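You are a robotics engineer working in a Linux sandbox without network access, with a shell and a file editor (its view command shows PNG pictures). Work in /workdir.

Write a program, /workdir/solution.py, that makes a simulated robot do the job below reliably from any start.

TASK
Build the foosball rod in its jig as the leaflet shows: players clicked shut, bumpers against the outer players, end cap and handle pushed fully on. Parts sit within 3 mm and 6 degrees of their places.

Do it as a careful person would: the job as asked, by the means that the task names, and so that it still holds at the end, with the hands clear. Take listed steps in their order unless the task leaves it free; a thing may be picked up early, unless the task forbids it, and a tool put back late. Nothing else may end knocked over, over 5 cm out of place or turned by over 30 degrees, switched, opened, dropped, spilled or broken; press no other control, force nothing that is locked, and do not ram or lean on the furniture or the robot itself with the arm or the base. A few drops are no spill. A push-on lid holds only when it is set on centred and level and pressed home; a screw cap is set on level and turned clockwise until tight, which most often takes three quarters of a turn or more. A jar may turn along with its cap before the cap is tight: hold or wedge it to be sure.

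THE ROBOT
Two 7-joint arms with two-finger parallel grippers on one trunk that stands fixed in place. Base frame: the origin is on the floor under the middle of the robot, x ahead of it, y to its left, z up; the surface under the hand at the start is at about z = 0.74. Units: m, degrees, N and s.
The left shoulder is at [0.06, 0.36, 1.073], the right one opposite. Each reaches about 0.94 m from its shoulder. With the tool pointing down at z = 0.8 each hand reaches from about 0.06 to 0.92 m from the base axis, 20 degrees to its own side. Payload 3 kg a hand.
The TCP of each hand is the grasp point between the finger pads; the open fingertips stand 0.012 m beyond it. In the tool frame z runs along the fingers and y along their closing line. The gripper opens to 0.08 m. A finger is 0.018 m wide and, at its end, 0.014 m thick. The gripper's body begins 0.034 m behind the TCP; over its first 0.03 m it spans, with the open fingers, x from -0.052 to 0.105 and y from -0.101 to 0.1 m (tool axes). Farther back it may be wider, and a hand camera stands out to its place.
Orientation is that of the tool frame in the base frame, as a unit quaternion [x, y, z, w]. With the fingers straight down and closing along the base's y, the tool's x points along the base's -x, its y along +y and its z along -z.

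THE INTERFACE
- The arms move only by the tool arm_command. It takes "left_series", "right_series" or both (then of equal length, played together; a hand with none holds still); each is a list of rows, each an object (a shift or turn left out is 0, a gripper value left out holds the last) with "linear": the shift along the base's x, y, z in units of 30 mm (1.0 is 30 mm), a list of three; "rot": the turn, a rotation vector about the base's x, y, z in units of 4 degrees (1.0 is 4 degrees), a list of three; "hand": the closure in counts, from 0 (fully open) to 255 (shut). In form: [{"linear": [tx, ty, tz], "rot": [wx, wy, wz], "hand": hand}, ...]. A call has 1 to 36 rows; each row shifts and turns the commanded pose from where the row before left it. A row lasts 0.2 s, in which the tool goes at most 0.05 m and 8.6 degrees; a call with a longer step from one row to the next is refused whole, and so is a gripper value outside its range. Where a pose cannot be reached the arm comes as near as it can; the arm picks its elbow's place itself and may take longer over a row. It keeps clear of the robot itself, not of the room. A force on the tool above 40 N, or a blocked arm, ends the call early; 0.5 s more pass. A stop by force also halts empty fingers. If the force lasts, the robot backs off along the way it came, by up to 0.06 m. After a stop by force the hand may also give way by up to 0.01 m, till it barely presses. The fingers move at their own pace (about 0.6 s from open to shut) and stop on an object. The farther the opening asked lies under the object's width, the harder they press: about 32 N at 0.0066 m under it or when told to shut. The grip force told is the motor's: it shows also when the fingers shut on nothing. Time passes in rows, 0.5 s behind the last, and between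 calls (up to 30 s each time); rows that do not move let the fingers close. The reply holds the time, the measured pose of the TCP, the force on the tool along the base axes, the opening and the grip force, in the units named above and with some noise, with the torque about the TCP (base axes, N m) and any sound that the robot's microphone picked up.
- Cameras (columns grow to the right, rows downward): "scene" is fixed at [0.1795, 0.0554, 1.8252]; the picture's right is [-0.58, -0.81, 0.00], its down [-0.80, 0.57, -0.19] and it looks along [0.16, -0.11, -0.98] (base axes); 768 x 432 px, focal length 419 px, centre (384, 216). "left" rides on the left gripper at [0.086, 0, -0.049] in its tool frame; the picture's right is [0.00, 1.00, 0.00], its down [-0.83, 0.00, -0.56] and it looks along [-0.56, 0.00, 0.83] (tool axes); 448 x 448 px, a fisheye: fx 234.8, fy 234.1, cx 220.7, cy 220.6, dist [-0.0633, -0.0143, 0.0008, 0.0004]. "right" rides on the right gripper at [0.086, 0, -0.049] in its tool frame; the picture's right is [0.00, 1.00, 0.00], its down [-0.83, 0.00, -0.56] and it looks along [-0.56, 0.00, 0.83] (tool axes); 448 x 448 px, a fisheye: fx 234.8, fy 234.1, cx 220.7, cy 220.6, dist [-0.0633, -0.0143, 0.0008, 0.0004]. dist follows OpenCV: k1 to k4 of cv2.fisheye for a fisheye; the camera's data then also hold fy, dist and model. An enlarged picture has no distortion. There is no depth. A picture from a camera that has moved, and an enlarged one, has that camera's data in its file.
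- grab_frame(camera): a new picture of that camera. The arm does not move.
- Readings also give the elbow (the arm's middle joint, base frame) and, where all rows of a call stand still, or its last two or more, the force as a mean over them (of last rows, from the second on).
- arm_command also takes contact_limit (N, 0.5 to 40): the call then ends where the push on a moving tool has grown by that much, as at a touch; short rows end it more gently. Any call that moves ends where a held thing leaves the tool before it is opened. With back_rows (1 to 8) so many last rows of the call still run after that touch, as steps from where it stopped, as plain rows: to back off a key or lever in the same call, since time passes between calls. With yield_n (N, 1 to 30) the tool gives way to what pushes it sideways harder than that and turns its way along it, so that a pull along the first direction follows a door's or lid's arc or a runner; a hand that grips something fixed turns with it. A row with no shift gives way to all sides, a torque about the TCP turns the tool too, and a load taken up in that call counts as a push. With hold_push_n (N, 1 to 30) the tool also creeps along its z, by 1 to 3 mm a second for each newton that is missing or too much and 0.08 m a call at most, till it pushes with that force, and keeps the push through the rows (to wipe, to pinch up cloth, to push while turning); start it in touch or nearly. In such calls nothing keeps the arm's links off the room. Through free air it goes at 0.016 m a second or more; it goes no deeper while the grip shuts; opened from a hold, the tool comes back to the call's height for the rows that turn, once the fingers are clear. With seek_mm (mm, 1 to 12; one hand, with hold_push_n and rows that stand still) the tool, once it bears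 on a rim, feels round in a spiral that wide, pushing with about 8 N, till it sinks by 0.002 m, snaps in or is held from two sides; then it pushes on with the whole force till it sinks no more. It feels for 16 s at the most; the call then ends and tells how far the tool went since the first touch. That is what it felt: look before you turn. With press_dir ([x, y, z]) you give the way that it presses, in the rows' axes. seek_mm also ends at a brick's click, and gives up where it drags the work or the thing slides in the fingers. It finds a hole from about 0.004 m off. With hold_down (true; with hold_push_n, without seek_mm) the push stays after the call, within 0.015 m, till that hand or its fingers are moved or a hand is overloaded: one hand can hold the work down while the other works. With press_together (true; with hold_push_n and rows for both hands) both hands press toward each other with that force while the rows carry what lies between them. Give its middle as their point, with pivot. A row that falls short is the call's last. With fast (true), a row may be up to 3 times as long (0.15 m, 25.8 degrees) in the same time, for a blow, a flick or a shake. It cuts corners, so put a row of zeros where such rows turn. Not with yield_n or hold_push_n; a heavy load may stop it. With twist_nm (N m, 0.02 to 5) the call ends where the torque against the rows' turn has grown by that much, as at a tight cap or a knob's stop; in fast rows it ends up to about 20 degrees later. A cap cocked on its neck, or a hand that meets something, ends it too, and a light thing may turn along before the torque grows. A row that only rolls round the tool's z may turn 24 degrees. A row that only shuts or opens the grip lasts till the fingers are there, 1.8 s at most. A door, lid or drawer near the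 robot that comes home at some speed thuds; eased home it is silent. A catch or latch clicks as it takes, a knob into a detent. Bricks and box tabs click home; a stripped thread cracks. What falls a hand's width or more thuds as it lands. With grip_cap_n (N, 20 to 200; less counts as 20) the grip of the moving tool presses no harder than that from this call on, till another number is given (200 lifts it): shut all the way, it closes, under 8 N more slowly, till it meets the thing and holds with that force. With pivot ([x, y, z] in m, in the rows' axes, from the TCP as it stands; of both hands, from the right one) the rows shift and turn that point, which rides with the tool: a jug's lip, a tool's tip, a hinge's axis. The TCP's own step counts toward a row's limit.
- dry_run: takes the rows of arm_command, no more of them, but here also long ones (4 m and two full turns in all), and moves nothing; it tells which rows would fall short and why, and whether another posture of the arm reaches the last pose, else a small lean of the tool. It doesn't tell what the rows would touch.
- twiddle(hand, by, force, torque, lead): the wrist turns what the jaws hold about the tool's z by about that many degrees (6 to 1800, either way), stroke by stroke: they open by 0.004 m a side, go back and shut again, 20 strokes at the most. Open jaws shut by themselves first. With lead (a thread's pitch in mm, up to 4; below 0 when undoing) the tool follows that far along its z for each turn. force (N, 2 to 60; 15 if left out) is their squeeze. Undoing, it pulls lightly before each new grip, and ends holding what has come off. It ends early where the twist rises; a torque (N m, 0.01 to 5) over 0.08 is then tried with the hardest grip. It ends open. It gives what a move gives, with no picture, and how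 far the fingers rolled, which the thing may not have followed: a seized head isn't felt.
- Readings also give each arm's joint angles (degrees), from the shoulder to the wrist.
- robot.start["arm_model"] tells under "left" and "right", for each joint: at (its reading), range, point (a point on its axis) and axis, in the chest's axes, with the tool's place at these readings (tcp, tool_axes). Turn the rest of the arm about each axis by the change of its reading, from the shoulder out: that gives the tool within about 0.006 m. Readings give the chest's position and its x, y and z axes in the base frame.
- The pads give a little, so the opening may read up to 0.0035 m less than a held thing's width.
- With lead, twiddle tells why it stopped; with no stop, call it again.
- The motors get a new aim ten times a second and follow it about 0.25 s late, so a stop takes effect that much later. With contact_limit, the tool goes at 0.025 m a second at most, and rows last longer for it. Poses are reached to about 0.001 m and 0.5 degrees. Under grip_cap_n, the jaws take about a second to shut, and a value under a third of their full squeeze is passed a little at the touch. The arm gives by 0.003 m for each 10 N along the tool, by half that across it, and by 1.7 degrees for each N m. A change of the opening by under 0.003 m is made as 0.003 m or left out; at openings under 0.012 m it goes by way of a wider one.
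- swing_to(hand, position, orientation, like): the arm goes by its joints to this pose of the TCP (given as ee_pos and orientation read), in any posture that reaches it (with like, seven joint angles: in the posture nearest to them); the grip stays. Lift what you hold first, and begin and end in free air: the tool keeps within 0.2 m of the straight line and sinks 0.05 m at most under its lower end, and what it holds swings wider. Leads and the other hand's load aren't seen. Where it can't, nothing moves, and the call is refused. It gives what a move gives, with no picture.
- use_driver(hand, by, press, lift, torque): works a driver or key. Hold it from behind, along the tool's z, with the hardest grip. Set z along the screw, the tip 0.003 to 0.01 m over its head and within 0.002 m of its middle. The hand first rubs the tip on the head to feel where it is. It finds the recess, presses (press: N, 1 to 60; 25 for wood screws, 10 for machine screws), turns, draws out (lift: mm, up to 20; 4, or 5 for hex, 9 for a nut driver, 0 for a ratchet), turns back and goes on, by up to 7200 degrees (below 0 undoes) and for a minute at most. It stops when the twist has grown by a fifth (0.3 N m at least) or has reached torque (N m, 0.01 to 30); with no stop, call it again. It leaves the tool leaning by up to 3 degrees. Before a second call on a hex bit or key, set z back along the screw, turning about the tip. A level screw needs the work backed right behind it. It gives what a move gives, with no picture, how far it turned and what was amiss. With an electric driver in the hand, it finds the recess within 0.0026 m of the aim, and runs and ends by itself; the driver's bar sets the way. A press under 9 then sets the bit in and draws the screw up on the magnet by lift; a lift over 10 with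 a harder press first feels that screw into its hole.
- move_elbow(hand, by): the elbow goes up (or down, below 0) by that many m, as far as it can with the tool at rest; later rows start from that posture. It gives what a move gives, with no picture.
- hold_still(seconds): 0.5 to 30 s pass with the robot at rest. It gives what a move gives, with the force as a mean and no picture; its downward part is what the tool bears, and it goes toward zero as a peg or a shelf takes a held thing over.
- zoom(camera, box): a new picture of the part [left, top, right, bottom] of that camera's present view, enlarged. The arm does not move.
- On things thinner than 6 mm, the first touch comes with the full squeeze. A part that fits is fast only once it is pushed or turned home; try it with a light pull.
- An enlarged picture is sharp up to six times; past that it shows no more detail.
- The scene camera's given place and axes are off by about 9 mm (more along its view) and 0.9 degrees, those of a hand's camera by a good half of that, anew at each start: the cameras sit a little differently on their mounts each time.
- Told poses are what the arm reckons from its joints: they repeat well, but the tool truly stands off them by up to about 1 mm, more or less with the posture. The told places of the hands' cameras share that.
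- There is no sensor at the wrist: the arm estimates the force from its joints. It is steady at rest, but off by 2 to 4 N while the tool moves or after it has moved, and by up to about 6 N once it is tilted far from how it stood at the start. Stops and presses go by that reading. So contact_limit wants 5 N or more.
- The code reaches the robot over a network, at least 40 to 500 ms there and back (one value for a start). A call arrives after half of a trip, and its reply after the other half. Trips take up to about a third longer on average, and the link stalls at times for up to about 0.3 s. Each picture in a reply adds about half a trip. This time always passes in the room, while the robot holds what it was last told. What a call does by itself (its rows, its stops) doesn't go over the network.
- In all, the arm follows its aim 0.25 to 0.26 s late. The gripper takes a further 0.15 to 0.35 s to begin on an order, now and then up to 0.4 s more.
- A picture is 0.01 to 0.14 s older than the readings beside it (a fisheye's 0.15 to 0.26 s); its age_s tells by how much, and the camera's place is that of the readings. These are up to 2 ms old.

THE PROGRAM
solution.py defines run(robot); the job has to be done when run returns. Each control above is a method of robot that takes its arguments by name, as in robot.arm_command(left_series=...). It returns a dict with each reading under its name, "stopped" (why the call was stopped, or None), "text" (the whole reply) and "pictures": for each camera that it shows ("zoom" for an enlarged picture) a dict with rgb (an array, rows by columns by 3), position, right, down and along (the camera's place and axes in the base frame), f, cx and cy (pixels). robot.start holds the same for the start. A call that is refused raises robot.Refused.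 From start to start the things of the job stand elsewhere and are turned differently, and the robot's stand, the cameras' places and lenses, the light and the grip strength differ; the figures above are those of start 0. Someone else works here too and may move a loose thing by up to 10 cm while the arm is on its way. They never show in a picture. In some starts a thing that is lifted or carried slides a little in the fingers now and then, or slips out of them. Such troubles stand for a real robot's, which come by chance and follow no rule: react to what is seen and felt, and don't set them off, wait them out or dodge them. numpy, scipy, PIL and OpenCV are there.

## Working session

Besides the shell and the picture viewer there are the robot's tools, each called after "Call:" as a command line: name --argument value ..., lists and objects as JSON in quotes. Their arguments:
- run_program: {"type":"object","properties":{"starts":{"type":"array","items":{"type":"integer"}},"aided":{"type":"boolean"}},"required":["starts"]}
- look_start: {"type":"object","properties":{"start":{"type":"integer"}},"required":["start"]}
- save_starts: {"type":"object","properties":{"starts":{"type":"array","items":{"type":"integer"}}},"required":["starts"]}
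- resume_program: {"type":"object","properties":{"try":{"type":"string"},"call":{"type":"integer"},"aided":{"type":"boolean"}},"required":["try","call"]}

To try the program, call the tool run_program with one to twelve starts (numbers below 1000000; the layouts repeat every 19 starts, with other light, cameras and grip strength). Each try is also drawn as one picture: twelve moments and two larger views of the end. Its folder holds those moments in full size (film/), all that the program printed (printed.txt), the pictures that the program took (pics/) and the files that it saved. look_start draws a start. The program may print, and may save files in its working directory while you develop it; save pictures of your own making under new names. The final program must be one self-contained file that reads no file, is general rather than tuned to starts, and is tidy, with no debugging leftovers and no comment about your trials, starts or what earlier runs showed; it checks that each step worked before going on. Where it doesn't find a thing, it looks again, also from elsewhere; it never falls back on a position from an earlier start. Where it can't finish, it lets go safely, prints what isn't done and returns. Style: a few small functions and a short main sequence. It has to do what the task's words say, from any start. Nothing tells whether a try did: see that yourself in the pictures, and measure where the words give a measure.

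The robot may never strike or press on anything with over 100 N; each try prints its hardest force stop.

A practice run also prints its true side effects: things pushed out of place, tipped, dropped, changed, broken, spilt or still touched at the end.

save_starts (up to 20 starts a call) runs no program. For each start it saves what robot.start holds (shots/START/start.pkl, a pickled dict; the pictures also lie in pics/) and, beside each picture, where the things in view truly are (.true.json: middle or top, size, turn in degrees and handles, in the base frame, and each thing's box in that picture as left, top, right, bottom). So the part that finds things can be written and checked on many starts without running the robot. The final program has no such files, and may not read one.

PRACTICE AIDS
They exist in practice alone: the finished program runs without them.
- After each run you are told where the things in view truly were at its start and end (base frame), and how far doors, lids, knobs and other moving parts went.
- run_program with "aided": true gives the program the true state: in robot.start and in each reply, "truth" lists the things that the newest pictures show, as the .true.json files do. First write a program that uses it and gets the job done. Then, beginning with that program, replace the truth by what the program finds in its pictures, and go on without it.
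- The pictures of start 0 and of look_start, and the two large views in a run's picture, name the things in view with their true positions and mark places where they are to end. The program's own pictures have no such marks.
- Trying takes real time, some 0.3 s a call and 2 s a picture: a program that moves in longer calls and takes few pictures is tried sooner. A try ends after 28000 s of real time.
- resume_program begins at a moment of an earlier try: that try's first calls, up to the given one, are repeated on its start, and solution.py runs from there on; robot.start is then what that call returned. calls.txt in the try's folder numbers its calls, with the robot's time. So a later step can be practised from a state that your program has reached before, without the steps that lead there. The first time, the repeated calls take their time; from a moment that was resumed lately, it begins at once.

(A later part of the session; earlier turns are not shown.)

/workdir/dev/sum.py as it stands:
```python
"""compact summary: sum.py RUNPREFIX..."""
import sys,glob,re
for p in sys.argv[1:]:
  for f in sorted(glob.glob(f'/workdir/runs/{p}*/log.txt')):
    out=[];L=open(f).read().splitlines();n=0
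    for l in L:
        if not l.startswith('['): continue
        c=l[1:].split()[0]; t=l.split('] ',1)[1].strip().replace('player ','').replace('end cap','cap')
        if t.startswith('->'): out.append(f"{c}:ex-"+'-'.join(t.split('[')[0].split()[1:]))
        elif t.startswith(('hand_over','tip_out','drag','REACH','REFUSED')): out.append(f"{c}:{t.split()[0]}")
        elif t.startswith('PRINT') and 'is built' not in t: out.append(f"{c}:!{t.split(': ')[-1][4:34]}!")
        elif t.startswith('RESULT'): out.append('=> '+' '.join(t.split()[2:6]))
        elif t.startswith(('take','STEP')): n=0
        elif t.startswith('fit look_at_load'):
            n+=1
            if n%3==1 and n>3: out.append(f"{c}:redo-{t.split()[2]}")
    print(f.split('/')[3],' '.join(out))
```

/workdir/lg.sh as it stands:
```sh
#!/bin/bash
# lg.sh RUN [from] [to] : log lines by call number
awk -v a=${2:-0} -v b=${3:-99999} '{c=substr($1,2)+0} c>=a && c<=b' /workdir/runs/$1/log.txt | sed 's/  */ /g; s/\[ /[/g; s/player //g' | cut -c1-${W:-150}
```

Call:
run_program --starts '[111,250,355]' --aided true

```text
start 111: the program ran to its end; ended at 994 s after 675 calls; force stops 0; side effects: none; picture: runs/083_start111/film.png
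truly, at the start (base frame, m): player back middle [0.423, 0.072, 0.748], turned 109.0 degrees; player back middle [0.717, 0.162, 0.748], turned 115.0 degrees; player back middle [0.488, 0.321, 0.748], turned -77.0 degrees; steel rod middle [0.703, -0.185, 0.768], turned -2.0 degrees; rubber bumper middle [0.539, 0.088, 0.757], turned 101.0 degrees; rubber bumper middle [0.597, -0.414, 0.757], turned -1.0 degrees; end cap middle [0.523, 0.173, 0.756], turned -79.0 degrees; striped player front middle [0.412, -0.224, 0.745], turned 50.0 degrees; striped player front middle [0.479, -0.407, 0.745], turned -84.0 degrees; striped player front middle [0.462, -0.561, 0.745], turned -1.0 degrees; rod handle middle [0.596, -0.517, 0.76], turned 90.0 degrees; short parts rest middle [0.531, 0.132, 0.744], turned -79.0 degrees; long parts rest middle [0.596, -0.484, 0.744], turned -91.0 degrees; rod rest middle [0.704, -0.185, 0.754], turned -92.0 degrees
truly, at the end (base frame, m): player back middle [0.548, -0.28, 0.778], turned -90.0 degrees; player back middle [0.548, -0.021, 0.778], turned -90.0 degrees; player back middle [0.548, -0.15, 0.778], turned -90.0 degrees; steel rod middle [0.56, -0.149, 0.781], turned 0.0 degrees; rubber bumper middle [0.56, 0.006, 0.78], turned -180.0 degrees; rubber bumper middle [0.561, -0.306, 0.78], turned 179.0 degrees; end cap middle [0.56, 0.187, 0.78], turned 180.0 degrees; striped player front middle [0.548, -0.021, 0.787], turned -89.0 degrees; striped player front middle [0.548, -0.149, 0.787], turned -91.0 degrees; striped player front middle [0.548, -0.28, 0.787], turned -90.0 degrees; rod handle middle [0.561, -0.486, 0.781], turned 0.0 degrees; long parts rest middle [0.595, -0.484, 0.744], turned -91.0 degrees; short parts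 rest middle [0.53, 0.132, 0.744], turned -80.0 degrees
[278] making room for the rod: the bumper is no longer under the hand
[674] The foosball rod is built.

start 250: the program ran to its end; ended at 967 s after 585 calls; force stops 0; side effects: none; picture: runs/083_start250/film.png
truly, at the start (base frame, m): player back middle [0.331, -0.052, 0.748], turned -60.0 degrees; player back middle [0.32, 0.244, 0.748], turned -57.0 degrees; player back middle [0.428, 0.462, 0.748], turned -173.0 degrees; steel rod middle [0.596, -0.125, 0.768], turned 8.0 degrees; rubber bumper middle [0.497, 0.182, 0.757], turned 94.0 degrees; rubber bumper middle [0.498, -0.32, 0.757], turned 2.0 degrees; end cap middle [0.492, 0.269, 0.756], turned -86.0 degrees; striped player front middle [0.309, -0.197, 0.745], turned 11.0 degrees; striped player front middle [0.358, -0.554, 0.745], turned 135.0 degrees; striped player front middle [0.345, -0.326, 0.745], turned -134.0 degrees; rod handle middle [0.503, -0.422, 0.76], turned 93.0 degrees; short parts rest middle [0.495, 0.227, 0.744], turned -86.0 degrees; long parts rest middle [0.502, -0.39, 0.744], turned -88.0 degrees; rod rest middle [0.597, -0.125, 0.754], turned -82.0 degrees; leaflet middle [0.801, -0.07, 0.873], turned -87.0 degrees; lid middle [0.92, 0.49, 0.893], turned -80.0 degrees
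truly, at the end (base frame, m): player back middle [0.448, -0.18, 0.778], turned -90.0 degrees; player back middle [0.448, -0.05, 0.778], turned -90.0 degrees; player back middle [0.448, 0.079, 0.778], turned -90.0 degrees; steel rod middle [0.46, -0.049, 0.781], turned 0.0 degrees; rubber bumper middle [0.461, 0.105, 0.78], turned 0.0 degrees; rubber bumper middle [0.459, -0.206, 0.78], turned 0.0 degrees; end cap middle [0.461, 0.287, 0.78], turned 0.0 degrees; striped player front middle [0.448, 0.079, 0.787], turned -90.0 degrees; striped player front middle [0.448, -0.179, 0.787], turned -91.0 degrees; striped player front middle [0.448, -0.049, 0.787], turned -91.0 degrees; rod handle middle [0.459, -0.386, 0.781], turned 0.0 degrees; long parts rest middle [0.502, -0.39, 0.744], turned -88.0 degrees; penetrating oil can middle [0.92, 0.49, 0.821], turned -80.0 degrees; pencil middle [0.9, -0.53, 0.744], turned -62.0 degrees; short parts rest middle [0.495, 0.227, 0.744], turned -87.0 degrees
[93] player back: the player back is no longer under the hand
[584] The foosball rod is built.

start 355: the program ran to its end; ended at 684 s after 475 calls; force stops 0; side effects: none; picture: runs/083_start355/film.png
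truly, at the start (base frame, m): player back middle [0.512, 0.432, 0.748], turned -146.0 degrees; player back middle [0.479, 0.108, 0.748], turned 12.0 degrees; player back middle [0.495, 0.271, 0.748], turned -145.0 degrees; steel rod middle [0.766, -0.041, 0.768], turned -6.0 degrees; rubber bumper middle [0.622, 0.242, 0.757], turned 91.0 degrees; rubber bumper middle [0.529, -0.338, 0.757], turned 23.0 degrees; end cap middle [0.62, 0.329, 0.756], turned -89.0 degrees; striped player front middle [0.466, -0.358, 0.745], turned 5.0 degrees; striped player front middle [0.494, -0.127, 0.745], turned -175.0 degrees; striped player front middle [0.678, -0.399, 0.745], turned -157.0 degrees; rod handle middle [0.571, -0.431, 0.76], turned 115.0 degrees; short parts rest middle [0.621, 0.287, 0.744], turned -89.0 degrees; long parts rest middle [0.558, -0.401, 0.744], turned -67.0 degrees; rod rest middle [0.767, -0.041, 0.754], turned -96.0 degrees
truly, at the end (base frame, m): player back middle [0.598, 0.079, 0.778], turned -90.0 degrees; player back middle [0.598, -0.18, 0.778], turned -90.0 degrees; player back middle [0.598, -0.05, 0.778], turned -90.0 degrees; steel rod middle [0.61, -0.05, 0.781], turned 0.0 degrees; rubber bumper middle [0.609, 0.105, 0.78], turned 0.0 degrees; rubber bumper middle [0.61, -0.206, 0.78], turned 0.0 degrees; end cap middle [0.609, 0.286, 0.78], turned 180.0 degrees; striped player front middle [0.598, -0.05, 0.787], turned -90.0 degrees; striped player front middle [0.598, 0.079, 0.787], turned -90.0 degrees; striped player front middle [0.598, -0.18, 0.787], turned -90.0 degrees; rod handle middle [0.61, -0.387, 0.781], turned 180.0 degrees; long parts rest middle [0.559, -0.401, 0.744], turned -67.0 degrees; short parts rest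 middle [0.621, 0.287, 0.744], turned -88.0 degrees
[474] The foosball rod is built.
```

```bash
cd /workdir; ./lg.sh 083_start111 255 300 | cut -c1-200 | head -20; python dev/sum.py 073 083 | cut -c1-250 | grep -v start111
```

```text
[256 359s] feel 8 False r left [0. -0.2 -0.1] F [1.2 0.2 -1.5]
[259 363s] lay_down bumper [-20. -400. 12. 90.1 0. 0. ]
[262 371s] feel 6 True r left [0.8 0.8 -0.6] F [0.7 -0.1 -0.1]
[267 376s] take bumper [-20.4 238.3 17. -79.8 0. 0. ] left grip [-2. 0.] open 40 slide [0. 0. 0.]
[278 390s] fit take bumper d [0.1 0.4 0. 0. 0. 0. ] share 0.28 err [0.3 0.1 -0. ] yaw 1.5 tilt 90
[278 390s] PRINT making room for the rod: the bumper is no longer under the hand
[278 390s] recover 
[291 408s] new bumper [-20.6 239. 17. -79. 0. 0. ] err [-0.3 0.2 -0. ] yaw 1.9 tilt 90
073_start108 => worst 1.1 clicks 4
073_start109 55:!part has left the fingers! 71:ex-back-stray 99:ex-back => worst 1.1 clicks 4
073_start110 => worst 2.0 clicks 4
073_start112 166:ex-bumper-LOST => worst 1.0 clicks 4
073_start113 54:ex-bumper-LOST 67:ex-back => worst 1.1 clicks 4
073_start114 311:!front is no longer under the h! 327:ex-front => worst 1.1 clicks 4
073_start115 => worst 1.5 clicks 4
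073_start116 => worst 1.4 clicks 4
073_start117 98:!part has left the fingers! 114:ex-back 226:!part has left the fingers! 249:ex-front 317:!front does not lie as expected! 333:ex-front 539:!part has left the fingers! 558:ex-handle 570:!part has left the fingers! 589:ex-handle => wors
073_start118 112:redo-back 119:redo-back => worst 1.4 clicks 4
073_start119 299:!front is no longer under the h! 317:ex-front 320:!front does not lie as expected! 336:ex-front => worst 1.1 clicks 4
083_start250 93:!back is no longer under the ha! 114:ex-back => worst 1.5 clicks 4
083_start355 => worst 1.5 clicks 4
```

Call:
run_program --starts '[352,329,375,290,210,275,237,301,316,266,320,338]' --aided true

```text
start 352: the program ran to its end; ended at 828 s after 553 calls; force stops 0; side effects: none; picture: runs/084_start352/film.png
truly, at the start (base frame, m): player back middle [0.314, 0.089, 0.748], turned -51.0 degrees; player back middle [0.582, 0.336, 0.748], turned 123.0 degrees; player back middle [0.595, 0.161, 0.748], turned -18.0 degrees; steel rod middle [0.623, -0.18, 0.768], turned 4.0 degrees; rubber bumper middle [0.463, 0.176, 0.757], turned 83.0 degrees; rubber bumper middle [0.486, -0.327, 0.757], turned 5.0 degrees; end cap middle [0.473, 0.262, 0.756], turned -97.0 degrees; striped player front middle [0.328, -0.242, 0.745], turned -164.0 degrees; striped player front middle [0.331, -0.404, 0.745], turned 96.0 degrees; striped player front middle [0.365, -0.54, 0.745], turned -49.0 degrees; rod handle middle [0.496, -0.429, 0.76], turned 97.0 degrees; long parts rest middle [0.493, -0.397, 0.744], turned -85.0 degrees; rod rest middle [0.623, -0.18, 0.754], turned -86.0 degrees; short parts rest middle [0.468, 0.22, 0.744], turned -97.0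 degrees; leaflet middle [0.793, -0.03, 0.873], turned -89.0 degrees
truly, at the end (base frame, m): player back middle [0.448, -0.23, 0.778], turned -90.0 degrees; player back middle [0.448, -0.1, 0.778], turned -90.0 degrees; player back middle [0.448, 0.029, 0.778], turned -90.0 degrees; steel rod middle [0.46, -0.099, 0.781], turned 0.0 degrees; rubber bumper middle [0.461, 0.055, 0.78], turned -180.0 degrees; rubber bumper middle [0.459, -0.256, 0.78], turned 180.0 degrees; end cap middle [0.462, 0.237, 0.78], turned 179.0 degrees; striped player front middle [0.448, 0.029, 0.787], turned -89.0 degrees; striped player front middle [0.448, -0.23, 0.787], turned -90.0 degrees; striped player front middle [0.448, -0.1, 0.787], turned -89.0 degrees; rod handle middle [0.459, -0.437, 0.781], turned 180.0 degrees; long parts rest middle [0.495, -0.397, 0.744], turned -85.0 degrees; penetrating oil can middle [0.92, 0.44, 0.821], turned -80.0 degrees; pencil middle [0.9, -0.58, 0.744], turned -62.0 degrees; short parts rest middle [0.468, 0.22, 0.744], turned -98.0 degrees
[280] player front: the player front is no longer under the hand
[552] The foosball rod is built.

start 329: the program ran to its end; ended at 955 s after 583 calls; force stops 0; side effects: none; picture: runs/084_start329/film.png
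truly, at the start (base frame, m): player back middle [0.264, -0.189, 0.748], turned 135.0 degrees; player back middle [0.369, 0.103, 0.748], turned -36.0 degrees; player back middle [0.366, 0.269, 0.748], turned 7.0 degrees; steel rod middle [0.527, -0.118, 0.768], turned 0.0 degrees; rubber bumper middle [0.462, 0.082, 0.757], turned 94.0 degrees; rubber bumper middle [0.424, -0.441, 0.757], turned 12.0 degrees; end cap middle [0.457, 0.169, 0.756], turned -86.0 degrees; striped player front middle [0.304, -0.623, 0.745], turned 97.0 degrees; striped player front middle [0.622, -0.411, 0.745], turned -164.0 degrees; striped player front middle [0.299, -0.352, 0.745], turned -103.0 degrees; rod handle middle [0.446, -0.541, 0.76], turned 103.0 degrees; short parts rest middle [0.46, 0.127, 0.744], turned -86.0 degrees; leaflet middle [0.691, -0.049, 0.873], turned -87.0 degrees; rod rest middle [0.528, -0.118, 0.754], turned -90.0 degrees; long parts rest middle [0.44, -0.51, 0.744], turned -78.0 degrees
truly, at the end (base frame, m): player back middle [0.398, -0.28, 0.778], turned -90.0 degrees; player back middle [0.398, -0.15, 0.778], turned -90.0 degrees; player back middle [0.398, -0.021, 0.778], turned -90.0 degrees; steel rod middle [0.41, -0.149, 0.781], turned 0.0 degrees; rubber bumper middle [0.41, 0.005, 0.78], turned 0.0 degrees; rubber bumper middle [0.41, -0.306, 0.78], turned 0.0 degrees; end cap middle [0.41, 0.187, 0.78], turned 180.0 degrees; striped player front middle [0.398, -0.28, 0.787], turned -90.0 degrees; striped player front middle [0.398, -0.02, 0.787], turned -91.0 degrees; striped player front middle [0.398, -0.149, 0.787], turned -91.0 degrees; rod handle middle [0.41, -0.487, 0.781], turned 0.0 degrees; long parts rest middle [0.44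, -0.509, 0.744], turned -78.0 degrees; penetrating oil can middle [0.87, 0.39, 0.821], turned -80.0 degrees; pencil middle [0.85, -0.63, 0.744], turned -62.0 degrees; short parts rest middle [0.46, 0.128, 0.744], turned -87.0 degrees; bag of sugar middle [0.87, 0.75, 0.809], turned -102.0 degrees
[110] player back: the part has left the fingers
[296] player front: the player front is no longer under the hand
[582] The foosball rod is built.

start 375: the program ran to its end; ended at 993 s after 578 calls; force stops 0; side effects: none; picture: runs/084_start375/film.png
truly, at the start (base frame, m): player back middle [0.558, 0.305, 0.748], turned 13.0 degrees; player back middle [0.739, 0.17, 0.748], turned 101.0 degrees; player back middle [0.41, -0.1, 0.748], turned 32.0 degrees; steel rod middle [0.728, -0.1, 0.768], turned 2.0 degrees; rubber bumper middle [0.514, 0.105, 0.757], turned 72.0 degrees; rubber bumper middle [0.609, -0.412, 0.757], turned -3.0 degrees; end cap middle [0.54, 0.188, 0.756], turned -108.0 degrees; striped player front middle [0.451, -0.434, 0.745], turned 71.0 degrees; striped player front middle [0.726, -0.439, 0.745], turned -24.0 degrees; striped player front middle [0.466, -0.598, 0.745], turned 137.0 degrees; rod handle middle [0.604, -0.514, 0.76], turned 88.0 degrees; long parts rest middle [0.606, -0.482, 0.744], turned -93.0 degrees; short parts rest middle [0.528, 0.148, 0.744], turned -108.0 degrees; rod rest middle [0.729, -0.1, 0.754], turned -88.0 degrees; leaflet middle [0.917, -0.188, 0.873], turned -88.0 degrees; lid middle [1.02, 0.39, 0.893], turned -80.0 degrees
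truly, at the end (base frame, m): player back middle [0.548, -0.15, 0.778], turned -90.0 degrees; player back middle [0.548, -0.021, 0.778], turned -90.0 degrees; player back middle [0.548, -0.28, 0.778], turned -90.0 degrees; steel rod middle [0.56, -0.15, 0.781], turned 0.0 degrees; rubber bumper middle [0.56, 0.005, 0.78], turned 0.0 degrees; rubber bumper middle [0.561, -0.306, 0.78], turned 180.0 degrees; end cap middle [0.56, 0.186, 0.78], turned 0.0 degrees; striped player front middle [0.548, -0.279, 0.787], turned -91.0 degrees; striped player front middle [0.548, -0.021, 0.787], turned -91.0 degrees; striped player front middle [0.548, -0.15, 0.787], turned -89.0 degrees; rod handle middle [0.561, -0.487, 0.781], turned -180.0 degrees; long parts rest middle [0.608, -0.482, 0.744], turned -94.0 degrees; short parts rest middle [0.529, 0.148, 0.744], turned -107.0 degrees
[293] player front: the player front is no longer under the hand
[577] The foosball rod is built.

start 290: the program ran to its end; ended at 751 s after 524 calls; force stops 0; side effects: none; picture: runs/084_start290/film.png
truly, at the start (base frame, m): player back middle [0.487, 0.002, 0.748], turned -19.0 degrees; player back middle [0.473, 0.224, 0.748], turned 2.0 degrees; player back middle [0.531, 0.384, 0.748], turned 14.0 degrees; steel rod middle [0.717, -0.071, 0.768], turned 0.0 degrees; rubber bumper middle [0.646, 0.153, 0.757], turned 90.0 degrees; rubber bumper middle [0.608, -0.334, 0.757], turned -17.0 degrees; end cap middle [0.645, 0.239, 0.756], turned -90.0 degrees; striped player front middle [0.463, -0.16, 0.745], turned -139.0 degrees; striped player front middle [0.475, -0.56, 0.745], turned 150.0 degrees; striped player front middle [0.492, -0.409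, 0.745], turned -178.0 degrees; rod handle middle [0.58, -0.433, 0.76], turned 75.0 degrees; long parts rest middle [0.589, -0.401, 0.744], turned -107.0 degrees; short parts rest middle [0.645, 0.198, 0.744], turned -90.0 degrees; rod rest middle [0.718, -0.071, 0.754], turned -90.0 degrees
truly, at the end (base frame, m): player back middle [0.599, 0.029, 0.778], turned -90.0 degrees; player back middle [0.598, -0.23, 0.778], turned -90.0 degrees; player back middle [0.598, -0.1, 0.778], turned -90.0 degrees; steel rod middle [0.61, -0.099, 0.781], turned 0.0 degrees; rubber bumper middle [0.611, 0.055, 0.78], turned 1.0 degrees; rubber bumper middle [0.61, -0.256, 0.78], turned 0.0 degrees; end cap middle [0.611, 0.237, 0.78], turned 180.0 degrees; striped player front middle [0.599, 0.029, 0.787], turned -89.0 degrees; striped player front middle [0.598, -0.23, 0.787], turned -90.0 degrees; striped player front middle [0.598, -0.1, 0.787], turned -90.0 degrees; rod handle middle [0.609, -0.436, 0.781], turned 0.0 degrees; long parts rest middle [0.588, -0.401, 0.744], turned -106.0 degrees; short parts rest middle [0.647, 0.198, 0.744], turned -89.0 degrees
[523] The foosball rod is built.

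start 210: the program ran to its end; ended at 940 s after 553 calls; force stops 0; side effects: none; picture: runs/084_start210/film.png
truly, at the start (base frame, m): player back middle [0.378, 0.046, 0.748], turned 143.0 degrees; player back middle [0.386, 0.305, 0.748], turned 97.0 degrees; player back middle [0.41, 0.471, 0.748], turned 155.0 degrees; steel rod middle [0.629, 0.095, 0.768], turned -4.0 degrees; rubber bumper middle [0.538, 0.308, 0.757], turned 113.0 degrees; rubber bumper middle [0.539, -0.303, 0.757], turned -3.0 degrees; end cap middle [0.504, 0.388, 0.756], turned -67.0 degrees; striped player front middle [0.39, -0.416, 0.745], turned 56.0 degrees; striped player front middle [0.4, -0.274, 0.745], turned -20.0 degrees; striped player front middle [0.353, -0.123, 0.745], turned -150.0 degrees; rod handle middle [0.533, -0.405, 0.76], turned 88.0 degrees; short parts rest middle [0.521, 0.349, 0.744], turned -67.0 degrees; leaflet middle [0.793, -0.062, 0.873], turned -88.0 degrees; long parts rest middle [0.535, -0.373, 0.744], turned -93.0 degrees; rod rest middle [0.63, 0.095, 0.754], turned -94.0 degrees
truly, at the end (base frame, m): player back middle [0.497, -0.13, 0.778], turned -90.0 degrees; player back middle [0.498, 0.0, 0.778], turned -90.0 degrees; player back middle [0.499, 0.129, 0.778], turned -90.0 degrees; steel rod middle [0.51, 0.0, 0.781], turned 0.0 degrees; rubber bumper middle [0.511, 0.156, 0.78], turned 1.0 degrees; rubber bumper middle [0.509, -0.156, 0.78], turned 0.0 degrees; end cap middle [0.511, 0.336, 0.78], turned 0.0 degrees; striped player front middle [0.497, -0.13, 0.787], turned -89.0 degrees; striped player front middle [0.498, 0.0, 0.787], turned -90.0 degrees; striped player front middle [0.499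, 0.129, 0.787], turned -89.0 degrees; rod handle middle [0.509, -0.337, 0.781], turned 0.0 degrees; long parts rest middle [0.535, -0.373, 0.744], turned -94.0 degrees; short parts rest middle [0.522, 0.35, 0.744], turned -67.0 degrees; penetrating oil can middle [0.97, 0.54, 0.821], turned -80.0 degrees; pencil middle [0.95, -0.48, 0.744], turned -62.0 degrees
[46] player back: the player back does not lie as expected
[552] The foosball rod is built.

start 275: the program ran to its end; ended at 957 s after 637 calls; force stops 0; side effects: none; picture: runs/084_start275/film.png
truly, at the start (base frame, m): player back middle [0.363, 0.112, 0.748], turned -150.0 degrees; player back middle [0.432, 0.319, 0.748], turned 62.0 degrees; player back middle [0.29, 0.11, 0.748], turned 2.0 degrees; steel rod middle [0.568, -0.051, 0.768], turned -1.0 degrees; rubber bumper middle [0.451, 0.107, 0.757], turned 83.0 degrees; rubber bumper middle [0.584, -0.452, 0.757], turned -27.0 degrees; end cap middle [0.463, 0.193, 0.756], turned -97.0 degrees; striped player front middle [0.348, -0.386, 0.745], turned 147.0 degrees; striped player front middle [0.324, -0.189, 0.745], turned 23.0 degrees; striped player front middle [0.448, -0.588, 0.745], turned 1.0 degrees; rod handle middle [0.538, -0.544, 0.76], turned 64.0 degrees; short parts rest middle [0.457, 0.152, 0.744], turned -97.0 degrees; rod rest middle [0.569, -0.051, 0.754], turned -91.0 degrees; long parts rest middle [0.553, -0.515, 0.744], turned -117.0 degrees; leaflet middle [0.793, -0.252, 0.873], turned -103.0 degrees; lid middle [0.92, 0.39, 0.893], turned -80.0 degrees
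truly, at the end (base frame, m): player back middle [0.448, -0.28, 0.778], turned -90.0 degrees; player back middle [0.448, -0.021, 0.778], turned -90.0 degrees; player back middle [0.448, -0.15, 0.778], turned -90.0 degrees; steel rod middle [0.46, -0.149, 0.781], turned 0.0 degrees; rubber bumper middle [0.461, 0.005, 0.78], turned -180.0 degrees; rubber bumper middle [0.46, -0.306, 0.78], turned 0.0 degrees; end cap middle [0.462, 0.187, 0.78], turned 0.0 degrees; striped player front middle [0.448, -0.15, 0.787], turned -90.0 degrees; striped player front middle [0.448, -0.021, 0.787], turned -89.0 degrees; striped player front middle [0.448, -0.28, 0.787], turned -90.0 degrees; rod handle middle [0.459, -0.486, 0.781], turned 180.0 degrees; long parts rest middle [0.552, -0.515, 0.744], turned -117.0 degrees; lid middle [0.92, 0.39, 0.893], turned -80.0 degrees; penetrating oil can middle [0.92, 0.39, 0.821], turned -80.0 degrees; pencil middle [0.9, -0.63, 0.744], turned -62.0 degrees; short parts rest middle [0.459, 0.152, 0.744], turned -97.0 degrees
[94] player back: the player back is no longer under the hand
[341] player front: the part has left the fingers
[636] The foosball rod is built.

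start 237: the program ran to its end; ended at 780 s after 514 calls; force stops 0; side effects: none; picture: runs/084_start237/film.png
truly, at the start (base frame, m): player back middle [0.363, 0.112, 0.748], turned -150.0 degrees; player back middle [0.432, 0.319, 0.748], turned 62.0 degrees; player back middle [0.29, 0.11, 0.748], turned 2.0 degrees; steel rod middle [0.568, -0.051, 0.768], turned -1.0 degrees; rubber bumper middle [0.451, 0.107, 0.757], turned 83.0 degrees; rubber bumper middle [0.584, -0.452, 0.757], turned -27.0 degrees; end cap middle [0.463, 0.193, 0.756], turned -97.0 degrees; striped player front middle [0.348, -0.386, 0.745], turned 147.0 degrees; striped player front middle [0.324, -0.189, 0.745], turned 23.0 degrees; striped player front middle [0.448, -0.588, 0.745], turned 1.0 degrees; rod handle middle [0.538, -0.544, 0.76], turned 64.0 degrees; leaflet middle [0.793, -0.252, 0.873], turned -103.0 degrees; short parts rest middle [0.457, 0.152, 0.744], turned -97.0 degrees; rod rest middle [0.569, -0.051, 0.754], turned -91.0 degrees; long parts rest middle [0.553, -0.515, 0.744], turned -117.0 degrees
truly, at the end (base frame, m): player back middle [0.448, -0.28, 0.778], turned -90.0 degrees; player back middle [0.448, -0.021, 0.778], turned -90.0 degrees; player back middle [0.448, -0.15, 0.778], turned -90.0 degrees; steel rod middle [0.46, -0.149, 0.781], turned 0.0 degrees; rubber bumper middle [0.46, 0.005, 0.78], turned -180.0 degrees; rubber bumper middle [0.461, -0.306, 0.78], turned 0.0 degrees; end cap middle [0.459, 0.186, 0.78], turned -180.0 degrees; striped player front middle [0.448, -0.15, 0.787], turned -89.0 degrees; striped player front middle [0.448, -0.021, 0.787], turned -90.0 degrees; striped player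 front middle [0.448, -0.279, 0.787], turned -91.0 degrees; rod handle middle [0.461, -0.487, 0.781], turned 179.0 degrees; long parts rest middle [0.553, -0.515, 0.744], turned -117.0 degrees; lid middle [0.92, 0.39, 0.893], turned -80.0 degrees; penetrating oil can middle [0.92, 0.39, 0.821], turned -80.0 degrees; pencil middle [0.9, -0.63, 0.744], turned -62.0 degrees; short parts rest middle [0.456, 0.152, 0.744], turned -97.0 degrees
[513] The foosball rod is built.

start 301: the program ran to its end; ended at 746 s after 497 calls; force stops 0; side effects: none; picture: runs/084_start301/film.png
truly, at the start (base frame, m): player back middle [0.423, 0.072, 0.748], turned 109.0 degrees; player back middle [0.717, 0.162, 0.748], turned 115.0 degrees; player back middle [0.488, 0.321, 0.748], turned -77.0 degrees; steel rod middle [0.703, -0.185, 0.768], turned -2.0 degrees; rubber bumper middle [0.539, 0.088, 0.757], turned 101.0 degrees; rubber bumper middle [0.597, -0.414, 0.757], turned -1.0 degrees; end cap middle [0.523, 0.173, 0.756], turned -79.0 degrees; striped player front middle [0.412, -0.224, 0.745], turned 50.0 degrees; striped player front middle [0.479, -0.407, 0.745], turned -84.0 degrees; striped player front middle [0.462, -0.561, 0.745], turned -1.0 degrees; rod handle middle [0.596, -0.517, 0.76], turned 90.0 degrees; short parts rest middle [0.531, 0.132, 0.744], turned -79.0 degrees; rod rest middle [0.704, -0.185, 0.754], turned -92.0 degrees; long parts rest middle [0.596, -0.484, 0.744], turned -91.0 degrees; leaflet middle [0.919, -0.174, 0.873], turned -88.0 degrees
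truly, at the end (base frame, m): player back middle [0.548, -0.28, 0.778], turned -90.0 degrees; player back middle [0.548, -0.021, 0.778], turned -90.0 degrees; player back middle [0.548, -0.151, 0.778], turned -90.0 degrees; steel rod middle [0.56, -0.151, 0.781], turned 0.0 degrees; rubber bumper middle [0.56, 0.005, 0.78], turned -180.0 degrees; rubber bumper middle [0.561, -0.306, 0.78], turned 1.0 degrees; end cap middle [0.56, 0.185, 0.78], turned -180.0 degrees; striped player front middle [0.548, -0.02, 0.787], turned -91.0 degrees; striped player front middle [0.548, -0.15, 0.787], turned -91.0 degrees; striped player front middle [0.548, -0.28, 0.787], turned -89.0 degrees; rod handle middle [0.561, -0.488, 0.781], turned 0.0 degrees; long parts rest middle [0.597, -0.484, 0.744], turned -91.0 degrees; short parts rest middle [0.53, 0.132, 0.744], turned -80.0 degrees
[496] The foosball rod is built.

start 316: the program ran to its end; ended at 898 s after 525 calls; force stops 0; side effects: none; picture: runs/084_start316/film.png
truly, at the start (base frame, m): player back middle [0.352, 0.152, 0.748], turned 31.0 degrees; player back middle [0.44, 0.152, 0.748], turned 164.0 degrees; player back middle [0.477, 0.3, 0.748], turned -34.0 degrees; steel rod middle [0.587, -0.181, 0.768], turned -2.0 degrees; rubber bumper middle [0.507, 0.085, 0.757], turned 93.0 degrees; rubber bumper middle [0.478, -0.446, 0.757], turned -4.0 degrees; end cap middle [0.502, 0.172, 0.756], turned -87.0 degrees; striped player front middle [0.683, -0.455, 0.745], turned -38.0 degrees; striped player front middle [0.34, -0.367, 0.745], turned 64.0 degrees; striped player front middle [0.349, -0.523, 0.745], turned -156.0 degrees; rod handle middle [0.471, -0.548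, 0.76], turned 87.0 degrees; short parts rest middle [0.505, 0.13, 0.744], turned -87.0 degrees; lid middle [0.92, 0.39, 0.893], turned -80.0 degrees; leaflet middle [0.801, -0.15, 0.873], turned -110.0 degrees; rod rest middle [0.588, -0.181, 0.754], turned -92.0 degrees; penetrating oil can middle [0.92, 0.39, 0.821], turned -80.0 degrees
truly, at the end (base frame, m): player back middle [0.448, -0.15, 0.778], turned -90.0 degrees; player back middle [0.448, -0.279, 0.778], turned -90.0 degrees; player back middle [0.448, -0.021, 0.778], turned -90.0 degrees; steel rod middle [0.46, -0.15, 0.781], turned 0.0 degrees; rubber bumper middle [0.46, 0.006, 0.78], turned -180.0 degrees; rubber bumper middle [0.46, -0.306, 0.78], turned -180.0 degrees; end cap middle [0.46, 0.186, 0.78], turned 0.0 degrees; striped player front middle [0.448, -0.021, 0.787], turned -89.0 degrees; striped player front middle [0.448, -0.28, 0.787], turned -90.0 degrees; striped player front middle [0.448, -0.15, 0.787], turned -89.0 degrees; rod handle middle [0.461, -0.487, 0.781], turned -180.0 degrees; long parts rest middle [0.474, -0.516, 0.744], turned -94.0 degrees; lid middle [0.92, 0.39, 0.893], turned -80.0 degrees; penetrating oil can middle [0.92, 0.39, 0.821], turned -80.0 degrees; pencil middle [0.9, -0.63, 0.744], turned -62.0 degrees; short parts rest middle [0.503, 0.13, 0.744], turned -86.0 degrees
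[524] The foosball rod is built.

start 266: the program ran to its end; ended at 1008 s after 583 calls; force stops 0; side effects: none; picture: runs/084_start266/film.png
truly, at the start (base frame, m): player back middle [0.372, 0.227, 0.748], turned -76.0 degrees; player back middle [0.554, 0.283, 0.748], turned 89.0 degrees; player back middle [0.402, 0.117, 0.748], turned 98.0 degrees; steel rod middle [0.625, -0.127, 0.768], turned 3.0 degrees; rubber bumper middle [0.523, 0.117, 0.757], turned 95.0 degrees; rubber bumper middle [0.526, -0.379, 0.757], turned 9.0 degrees; end cap middle [0.516, 0.203, 0.756], turned -85.0 degrees; striped player front middle [0.438, -0.432, 0.745], turned -66.0 degrees; striped player front middle [0.384, -0.354, 0.745], turned -79.0 degrees; striped player front middle [0.447, -0.56, 0.745], turned -161.0 degrees; rod handle middle [0.543, -0.48, 0.76], turned 100.0 degrees; short parts rest middle [0.52, 0.162, 0.744], turned -85.0 degrees; leaflet middle [0.803, -0.09, 0.873], turned -97.0 degrees; long parts rest middle [0.538, -0.448, 0.744], turned -81.0 degrees; rod rest middle [0.625, -0.127, 0.754], turned -87.0 degrees
truly, at the end (base frame, m): player back middle [0.498, -0.15, 0.778], turned -90.0 degrees; player back middle [0.499, -0.021, 0.778], turned -90.0 degrees; player back middle [0.498, -0.279, 0.778], turned -90.0 degrees; steel rod middle [0.51, -0.149, 0.781], turned 0.0 degrees; rubber bumper middle [0.511, 0.006, 0.78], turned 0.0 degrees; rubber bumper middle [0.509, -0.306, 0.78], turned -1.0 degrees; end cap middle [0.512, 0.186, 0.78], turned 180.0 degrees; striped player front middle [0.498, -0.15, 0.787], turned -90.0 degrees; striped player front middle [0.499, -0.021, 0.787], turned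 -90.0 degrees; striped player front middle [0.498, -0.279, 0.787], turned -91.0 degrees; rod handle middle [0.509, -0.487, 0.781], turned 0.0 degrees; long parts rest middle [0.537, -0.448, 0.744], turned -81.0 degrees; short parts rest middle [0.522, 0.162, 0.744], turned -85.0 degrees; lid middle [0.97, 0.39, 0.893], turned -80.0 degrees; penetrating oil can middle [0.97, 0.39, 0.821], turned -80.0 degrees; pencil middle [0.95, -0.63, 0.744], turned -62.0 degrees
[312] player front: the player front is no longer under the hand
[582] The foosball rod is built.

start 320: the program ran to its end; ended at 720 s after 517 calls; force stops 0; side effects: none; picture: runs/084_start320/film.png
truly, at the start (base frame, m): player back middle [0.423, 0.072, 0.748], turned 109.0 degrees; player back middle [0.717, 0.162, 0.748], turned 115.0 degrees; player back middle [0.488, 0.321, 0.748], turned -77.0 degrees; steel rod middle [0.703, -0.185, 0.768], turned -2.0 degrees; rubber bumper middle [0.539, 0.088, 0.757], turned 101.0 degrees; rubber bumper middle [0.597, -0.414, 0.757], turned -1.0 degrees; end cap middle [0.523, 0.174, 0.756], turned -79.0 degrees; striped player front middle [0.412, -0.224, 0.745], turned 50.0 degrees; striped player front middle [0.479, -0.407, 0.745], turned -84.0 degrees; striped player front middle [0.463, -0.561, 0.745], turned -1.0 degrees; rod handle middle [0.596, -0.517, 0.76], turned 90.0 degrees; short parts rest middle [0.531, 0.132, 0.744], turned -79.0 degrees; long parts rest middle [0.597, -0.484, 0.744], turned -91.0 degrees; rod rest middle [0.704, -0.185, 0.754], turned -92.0 degrees
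truly, at the end (base frame, m): player back middle [0.548, -0.279, 0.778], turned -90.0 degrees; player back middle [0.549, -0.021, 0.778], turned -90.0 degrees; player back middle [0.548, -0.15, 0.778], turned -90.0 degrees; steel rod middle [0.56, -0.149, 0.781], turned 0.0 degrees; rubber bumper middle [0.561, 0.006, 0.78], turned 180.0 degrees; rubber bumper middle [0.559, -0.306, 0.78], turned 0.0 degrees; end cap middle [0.561, 0.187, 0.78], turned 180.0 degrees; striped player front middle [0.549, -0.02, 0.787], turned -90.0 degrees; striped player front middle [0.548, -0.149, 0.787], turned -90.0 degrees; striped player front middle [0.548, -0.28, 0.787], turned -90.0 degrees; rod handle middle [0.559, -0.486, 0.781], turned 180.0 degrees; long parts rest middle [0.597, -0.484, 0.744], turned -91.0 degrees; short parts rest middle [0.532, 0.133, 0.744], turned -79.0 degrees
[516] The foosball rod is built.

start 338: the program ran to its end; ended at 1024 s after 568 calls; force stops 0; side effects: none; picture: runs/084_start338/film.png
truly, at the start (base frame, m): player back middle [0.318, -0.138, 0.748], turned 153.0 degrees; player back middle [0.342, 0.073, 0.748], turned 45.0 degrees; player back middle [0.603, 0.208, 0.748], turned -50.0 degrees; steel rod middle [0.577, -0.085, 0.768], turned 1.0 degrees; rubber bumper middle [0.435, 0.096, 0.757], turned 87.0 degrees; rubber bumper middle [0.483, -0.435, 0.757], turned 3.0 degrees; end cap middle [0.44, 0.183, 0.756], turned -93.0 degrees; striped player front middle [0.317, -0.262, 0.745], turned -144.0 degrees; striped player front middle [0.452, -0.682, 0.745], turned -35.0 degrees; striped player front middle [0.603, -0.52, 0.745], turned 85.0 degrees; rod handle middle [0.49, -0.537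, 0.76], turned 95.0 degrees; long parts rest middle [0.488, -0.505, 0.744], turned -87.0 degrees; rod rest middle [0.578, -0.085, 0.754], turned -89.0 degrees; short parts rest middle [0.438, 0.141, 0.744], turned -93.0 degrees; leaflet middle [0.782, -0.129, 0.873], turned -76.0 degrees
truly, at the end (base frame, m): player back middle [0.448, -0.2, 0.778], turned -90.0 degrees; player back middle [0.448, -0.329, 0.778], turned -90.0 degrees; player back middle [0.448, -0.071, 0.778], turned -90.0 degrees; steel rod middle [0.46, -0.199, 0.781], turned 0.0 degrees; rubber bumper middle [0.46, -0.044, 0.78], turned 0.0 degrees; rubber bumper middle [0.46, -0.356, 0.78], turned 0.0 degrees; end cap middle [0.459, 0.137, 0.78], turned 0.0 degrees; striped player front middle [0.448, -0.071, 0.787], turned -89.0 degrees; striped player front middle [0.448, -0.329, 0.787], turned -90.0 degrees; striped player front middle [0.448, -0.2, 0.787], turned -89.0 degrees; rod handle middle [0.461, -0.536, 0.781], turned -180.0 degrees; long parts rest middle [0.489, -0.504, 0.744], turned -86.0 degrees; penetrating oil can middle [0.92, 0.34, 0.821], turned -80.0 degrees; pencil middle [0.9, -0.68, 0.744], turned -62.0 degrees; short parts rest middle [0.437, 0.141, 0.744], turned -94.0 degrees
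[219] making room for the rod: the part has left the fingers
[567] The foosball rod is built.
```

```bash
cd /workdir; python dev/sum.py 084 | cut -c1-200; grep -h -B1 "no longer under" runs/08[34]*/log.txt runs/073*/log.txt | grep "fit take" | cut -c1-150; grep -h "fit take" runs/08[34]*/log.txt runs/07[23]*/log.txt | sed -E 's/.*fit take (.*) d \[.*share ([0-9.]+).*/\2 \1/' | sort -n | head -24 | tr '\n' ';'
```

```text
084_start210 46:!back does not lie as expected! 61:ex-back => worst 1.4 clicks 4
084_start237 119:ex-handle-LOST => worst 1.1 clicks 4
084_start266 312:!front is no longer under the h! 330:ex-front 330:drag 343:ex-front => worst 2.1 clicks 4
084_start275 94:!back is no longer under the ha! 117:ex-back 146:ex-handle-LOST 164:redo-back 170:redo-back 341:!part has left the fingers! 357:ex-front 512:redo-cap 518:redo-cap 525:redo-cap 534:redo
084_start290 => worst 1.5 clicks 4
084_start301 => worst 1.4 clicks 4
084_start316 261:redo-front => worst 1.0 clicks 4
084_start320 => worst 1.5 clicks 4
084_start329 110:!part has left the fingers! 128:ex-back 296:!front is no longer under the h! 314:ex-front => worst 1.1 clicks 4
084_start338 219:!part has left the fingers! 237:ex-front => worst 1.5 clicks 4
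084_start352 280:!front is no longer under the h! 296:ex-front => worst 2.3 clicks 4
084_start375 156:ex-handle-LOST 293:!front is no longer under the h! 311:ex-front 336:drag 351:ex-front => worst 1.1 clicks 4
[278 390s]   fit take bumper d [0.1 0.4 0.  0.  0.  0. ] share 0.28 err [ 0.3  0.1 -0. ] yaw 1.5 tilt 90
[93 159s]   fit take player back d [ 0.  0.  0. -0.  0.  0.] share 0.00 err [53.9  4.6  0. ] yaw 0.3 tilt 0
[312 535s]   fit take player front d [-0.3 -0.8  0.   1.5  0.   0. ] share 0.01 err [  8.2 -98.1   0.5] yaw 4.1 tilt 0
[94 156s]   fit take player back d [-0.   0.4  0.  -0.   0.   0. ] share 0.03 err [-57.4  -3.9   0. ] yaw -2.5 tilt 0
[296 495s]   fit take player front d [0. 0. 0. 0. 0. 0.] share 0.00 err [-65.   41.1  -0.5] yaw 12.8 tilt 0
[280 429s]   fit take player front d [-1.4  0.1  0.   2.6  0.   0. ] share 0.05 err [-58.1 -32.3   0.5] yaw 3.7 tilt 0
[293 510s]   fit take player front d [-0.  0.  0.  0.  0.  0.] share 0.00 err [-58.6 -36.8   0.5] yaw -3.9 tilt 0
[311 492s]   fit take player front d [ 0.4 -1.7  0.   4.5  0.   0. ] share 0.01 err [ 43.9 -34.5   0.5] yaw 2.0 tilt 0
[299 441s]   fit take player front d [-4.2 -1.   0.   2.1  0.   0. ] share 0.02 err [  6.3 -58.3  -0.5] yaw 6.0 tilt 0
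0.00 player back;0.00 player front;0.00 player front;0.01 player front;0.01 player front;0.02 player front;0.03 player back;0.05 player front;0.28 bumper;0.32 bumper;0.37 bumper;0.41 handle;0.43 bumper;0.43 bumper;0.44 handle;0.45 handle;0.45 handle;0.45 handle;0.46 handle;0.47 handle;0.47 handle;0.47 handle;0.48 handle;0.48 handle;
```

```bash
cd /workdir && ./lg.sh 084_start275 490 575 | cut -c1-170 | head -60; cat dev/thr.py; cat lg.sh
```

```text
[490 760s] feel 8 False l left [0.1 0.1 -0.3] F [-1.5 -0.9 3.3]
[498 772s] fit hold_rod rod d [-0.8 0.3 0. -0.3 0. 0. ] share 0.62 err [-1.3 -0.5 -0. ] yaw -0.3 tilt 90
[502 776s] feel 8 False r left [-0.2 -0.3 -0.2] F [-0.1 -1.5 2.1]
[505 780s] fit look_at_load end cap d [-0.9 0.5 1.1 -0. -0.8 0. ] share 0.62 err [0.5 -1.7 0. ] yaw -0.9 tilt 90
[505 780s] fit look_at_load end cap d [3.7 0.4 2.2 0. -0.1 0. ] share 0.62 err [0.4 -0.3 1.1] yaw -0.8 tilt 90
[505 780s] fit look_at_load end cap d [-3.5 0.5 -1.9 -0. 0. 0. ] share 0.48 err [0.5 -5.1 -3. ] yaw -0.9 tilt 90
[505 780s] fit thread rod d [-0.4 -0.2 0. 0.2 0. 0. ] share 0.14 err [-0.7 -1.4 0. ] yaw 1.1 tilt 90
[508 784s] feel 10 True l left [-10.3 0.4 0.4] F [-0.6 1.8 -0.9]
[512 786s] fit look_at_load end cap d [-0.9 0.3 0.3 -0. -0.3 0. ] share 0.61 err [1.2 -0.5 0.2] yaw -1.1 tilt 90
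[512 786s] fit look_at_load end cap d [3.9 0.3 1.2 0. 0.5 -0. ] share 0.61 err [1.2 0.7 1. ] yaw -1.1 tilt 90
[512 786s] fit look_at_load end cap d [-5.2 0.2 -1.2 -0. -0.7 0. ] share 0.61 err [1.2 -2.2 -1.2] yaw -1.1 tilt 90
[512 786s] fit thread rod d [-0.1 -0.2 0. 0. 0. 0. ] share 0.16 err [-0.8 -0.6 0. ] yaw 1.2 tilt 90
[515 791s] feel 10 True l left [-10.4 0.1 -0.4] F [-1.4 1.5 0.2]
[518 793s] fit look_at_load end cap d [0.1 0. -0. -0. 0.1 0. ] share 0.63 err [0.7 -0.5 0.3] yaw -1.4 tilt 90
[518 793s] fit look_at_load end cap d [4.9 0.1 0.9 -0. 1. 0. ] share 0.63 err [0.8 0.7 1.2] yaw -1.4 tilt 90
[518 793s] fit look_at_load end cap d [-4.8 -0. -0.9 -0. -0.7 0. ] share 0.63 err [0.7 -1.7 -0.6] yaw -1.4 tilt 90
[518 793s] fit thread rod d [0.3 0.1 0. -0.1 0. 0. ] share 0.13 err [-0.5 0.5 0. ] yaw 1.1 tilt 90
[522 798s] feel 10 True l left [-10.3 0.4 -0.3] F [-1.3 1.6 0.1]
[525 800s] fit look_at_load end cap d [-0. 0.2 0.4 -0. -0.1 0. ] share 0.60 err [0.8 0. 0.8] yaw -0.9 tilt 90
[525 800s] fit look_at_load end cap d [4.6 0.2 1.4 0. 0.6 -0. ] share 0.59 err [0.8 1.4 1.8] yaw -0.9 tilt 90
[525 800s] fit look_at_load end cap d [-4.4 0.2 -0.9 -0. -0.6 0. ] share 0.57 err [0.8 -1.6 -0.5] yaw -0.9 tilt 90
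[525 800s] fit thread rod d [-0.1 -0.2 0. 0.1 0. 0. ] share 0.14 err [-0.6 0.3 0. ] yaw 1.1 tilt 90
[528 804s] feel 10 True l left [-10.6 0.3 -0.1] F [-1.6 1.3 1.5]
[534 808s] fit look_at_load end cap d [-0.3 -0.1 0.1 -0. -0. 0. ] share 0.60 err [1.5 0.1 0.1] yaw -1.2 tilt 90
[534 808s] fit look_at_load end cap d [4.4 0. 1.2 0. 0.7 -0. ] share 0.59 err [1.6 1.5 1.2] yaw -1.2 tilt 90
[534 808s] fit look_at_load end cap d [-4.8 -0.2 -1.1 -0. -0.6 0. ] share 0.60 err [1.4 -1.4 -1. ] yaw -1.2 tilt 90
[534 808s] fit thread rod d [0.1 -0.1 0. -0. 0. 0. ] share 0.15 err [-0.5 0.2 0. ] yaw 1.1 tilt 90
[539 814s] feel 10 True l left [-11. 0.4 -0.1] F [0. 2.1 0.7]
[545 819s] fit look_at_load end cap d [0. 0.3 0.1 -0. 0. -0. ] share 0.57 err [0.8 0. 0.4] yaw -2.0 tilt 91
[545 819s] fit look_at_load end cap d [4.6 0.5 1.3 0. 0.7 0. ] share 0.56 err [0.9 1.5 1.6] yaw -2.0 tilt 91
[545 819s] fit look_at_load end cap d [-4.5 0.3 -1.1 -0. -0.5 0. ] share 0.58 err [0.7 -1.5 -0.7] yaw -2.0 tilt 91
[545 819s] fit thread rod d [1.1 -0.1 0. -0.6 0. 0. ] share 0.31 err [0.6 0.1 0. ] yaw 0.5 tilt 90
[548 824s] feel 10 False l left [0.4 -0.2 0.2] F [-2.5 2. -2.4]
[549 824s] feel 10 False l left [0. -0.2 0.3] F [-3.3 1.5 0.8]
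[559 841s] still_on end cap True [0. 336. 41.]
[559 841s] STEP handle
[559 841s] take handle [77.7 -394.4 20. 62.6 0. 0. ] right grip [0. 0.] open 46 slide [0. 0. 0.]
[565 850s] fit take handle d [-0.7 -0.2 0. -0.6 0. 0. ] share 0.51 err [-0.7 -0.1 -0. ] yaw 1.6 tilt 90
[570 856s] feel 8 False r left [-0.4 0.3 -0.3] F [0.7 -1.4 2.1]
"""threading details: thr.py RUN"""
import sys,re,glob
num=lambda s:[float(x) for x in re.findall(r'-?\d+\.?\d*',s)]
for p in sys.argv[1:]:
  for f in sorted(glob.glob(f'/workdir/runs/{p}*/log.txt')):
    fits=[];rod=None
    for l in open(f):
        if 'fit look_at_load' in l and 'player' not in l:
            fits=(fits if len(fits)<3 else [])+[(num(l.split(' d ')[1])[:6],num(l.split('share')[1])[0],num(l.split('err')[1])[:3] if 'err' in l else [0,0,0],l.split('look_at_load ')[1].split(' d')[0])]
        if 'fit thread rod' in l: rod=(num(l.split(' d ')[1])[:6],num(l.split('share')[1])[0],num(l.split('err')[1])[:4] if 'err' in l else None)
        if 'feel 10' in l and rod:
            b=max(fits,key=lambda q:q[1]+0.05*(q is fits[0]))
            print(f.split('/')[3][4:],l.split()[0][1:],b[3][-6:],l.split('left')[0].split()[-1],'part d',b[0],b[1],'err',b[2],'rod d',[rod[0][k] for k in (0,1,3)],rod[1],'err',rod[2],'left',num(l.split('left')[1])[:3]); rod=None
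#!/bin/bash
# lg.sh RUN [from] [to] : log lines by call number
awk -v a=${2:-0} -v b=${3:-99999} '{c=substr($1,2)+0} c>=a && c<=b' /workdir/runs/$1/log.txt | sed 's/  */ /g; s/\[ /[/g; s/player //g' | cut -c1-${W:-150}
```

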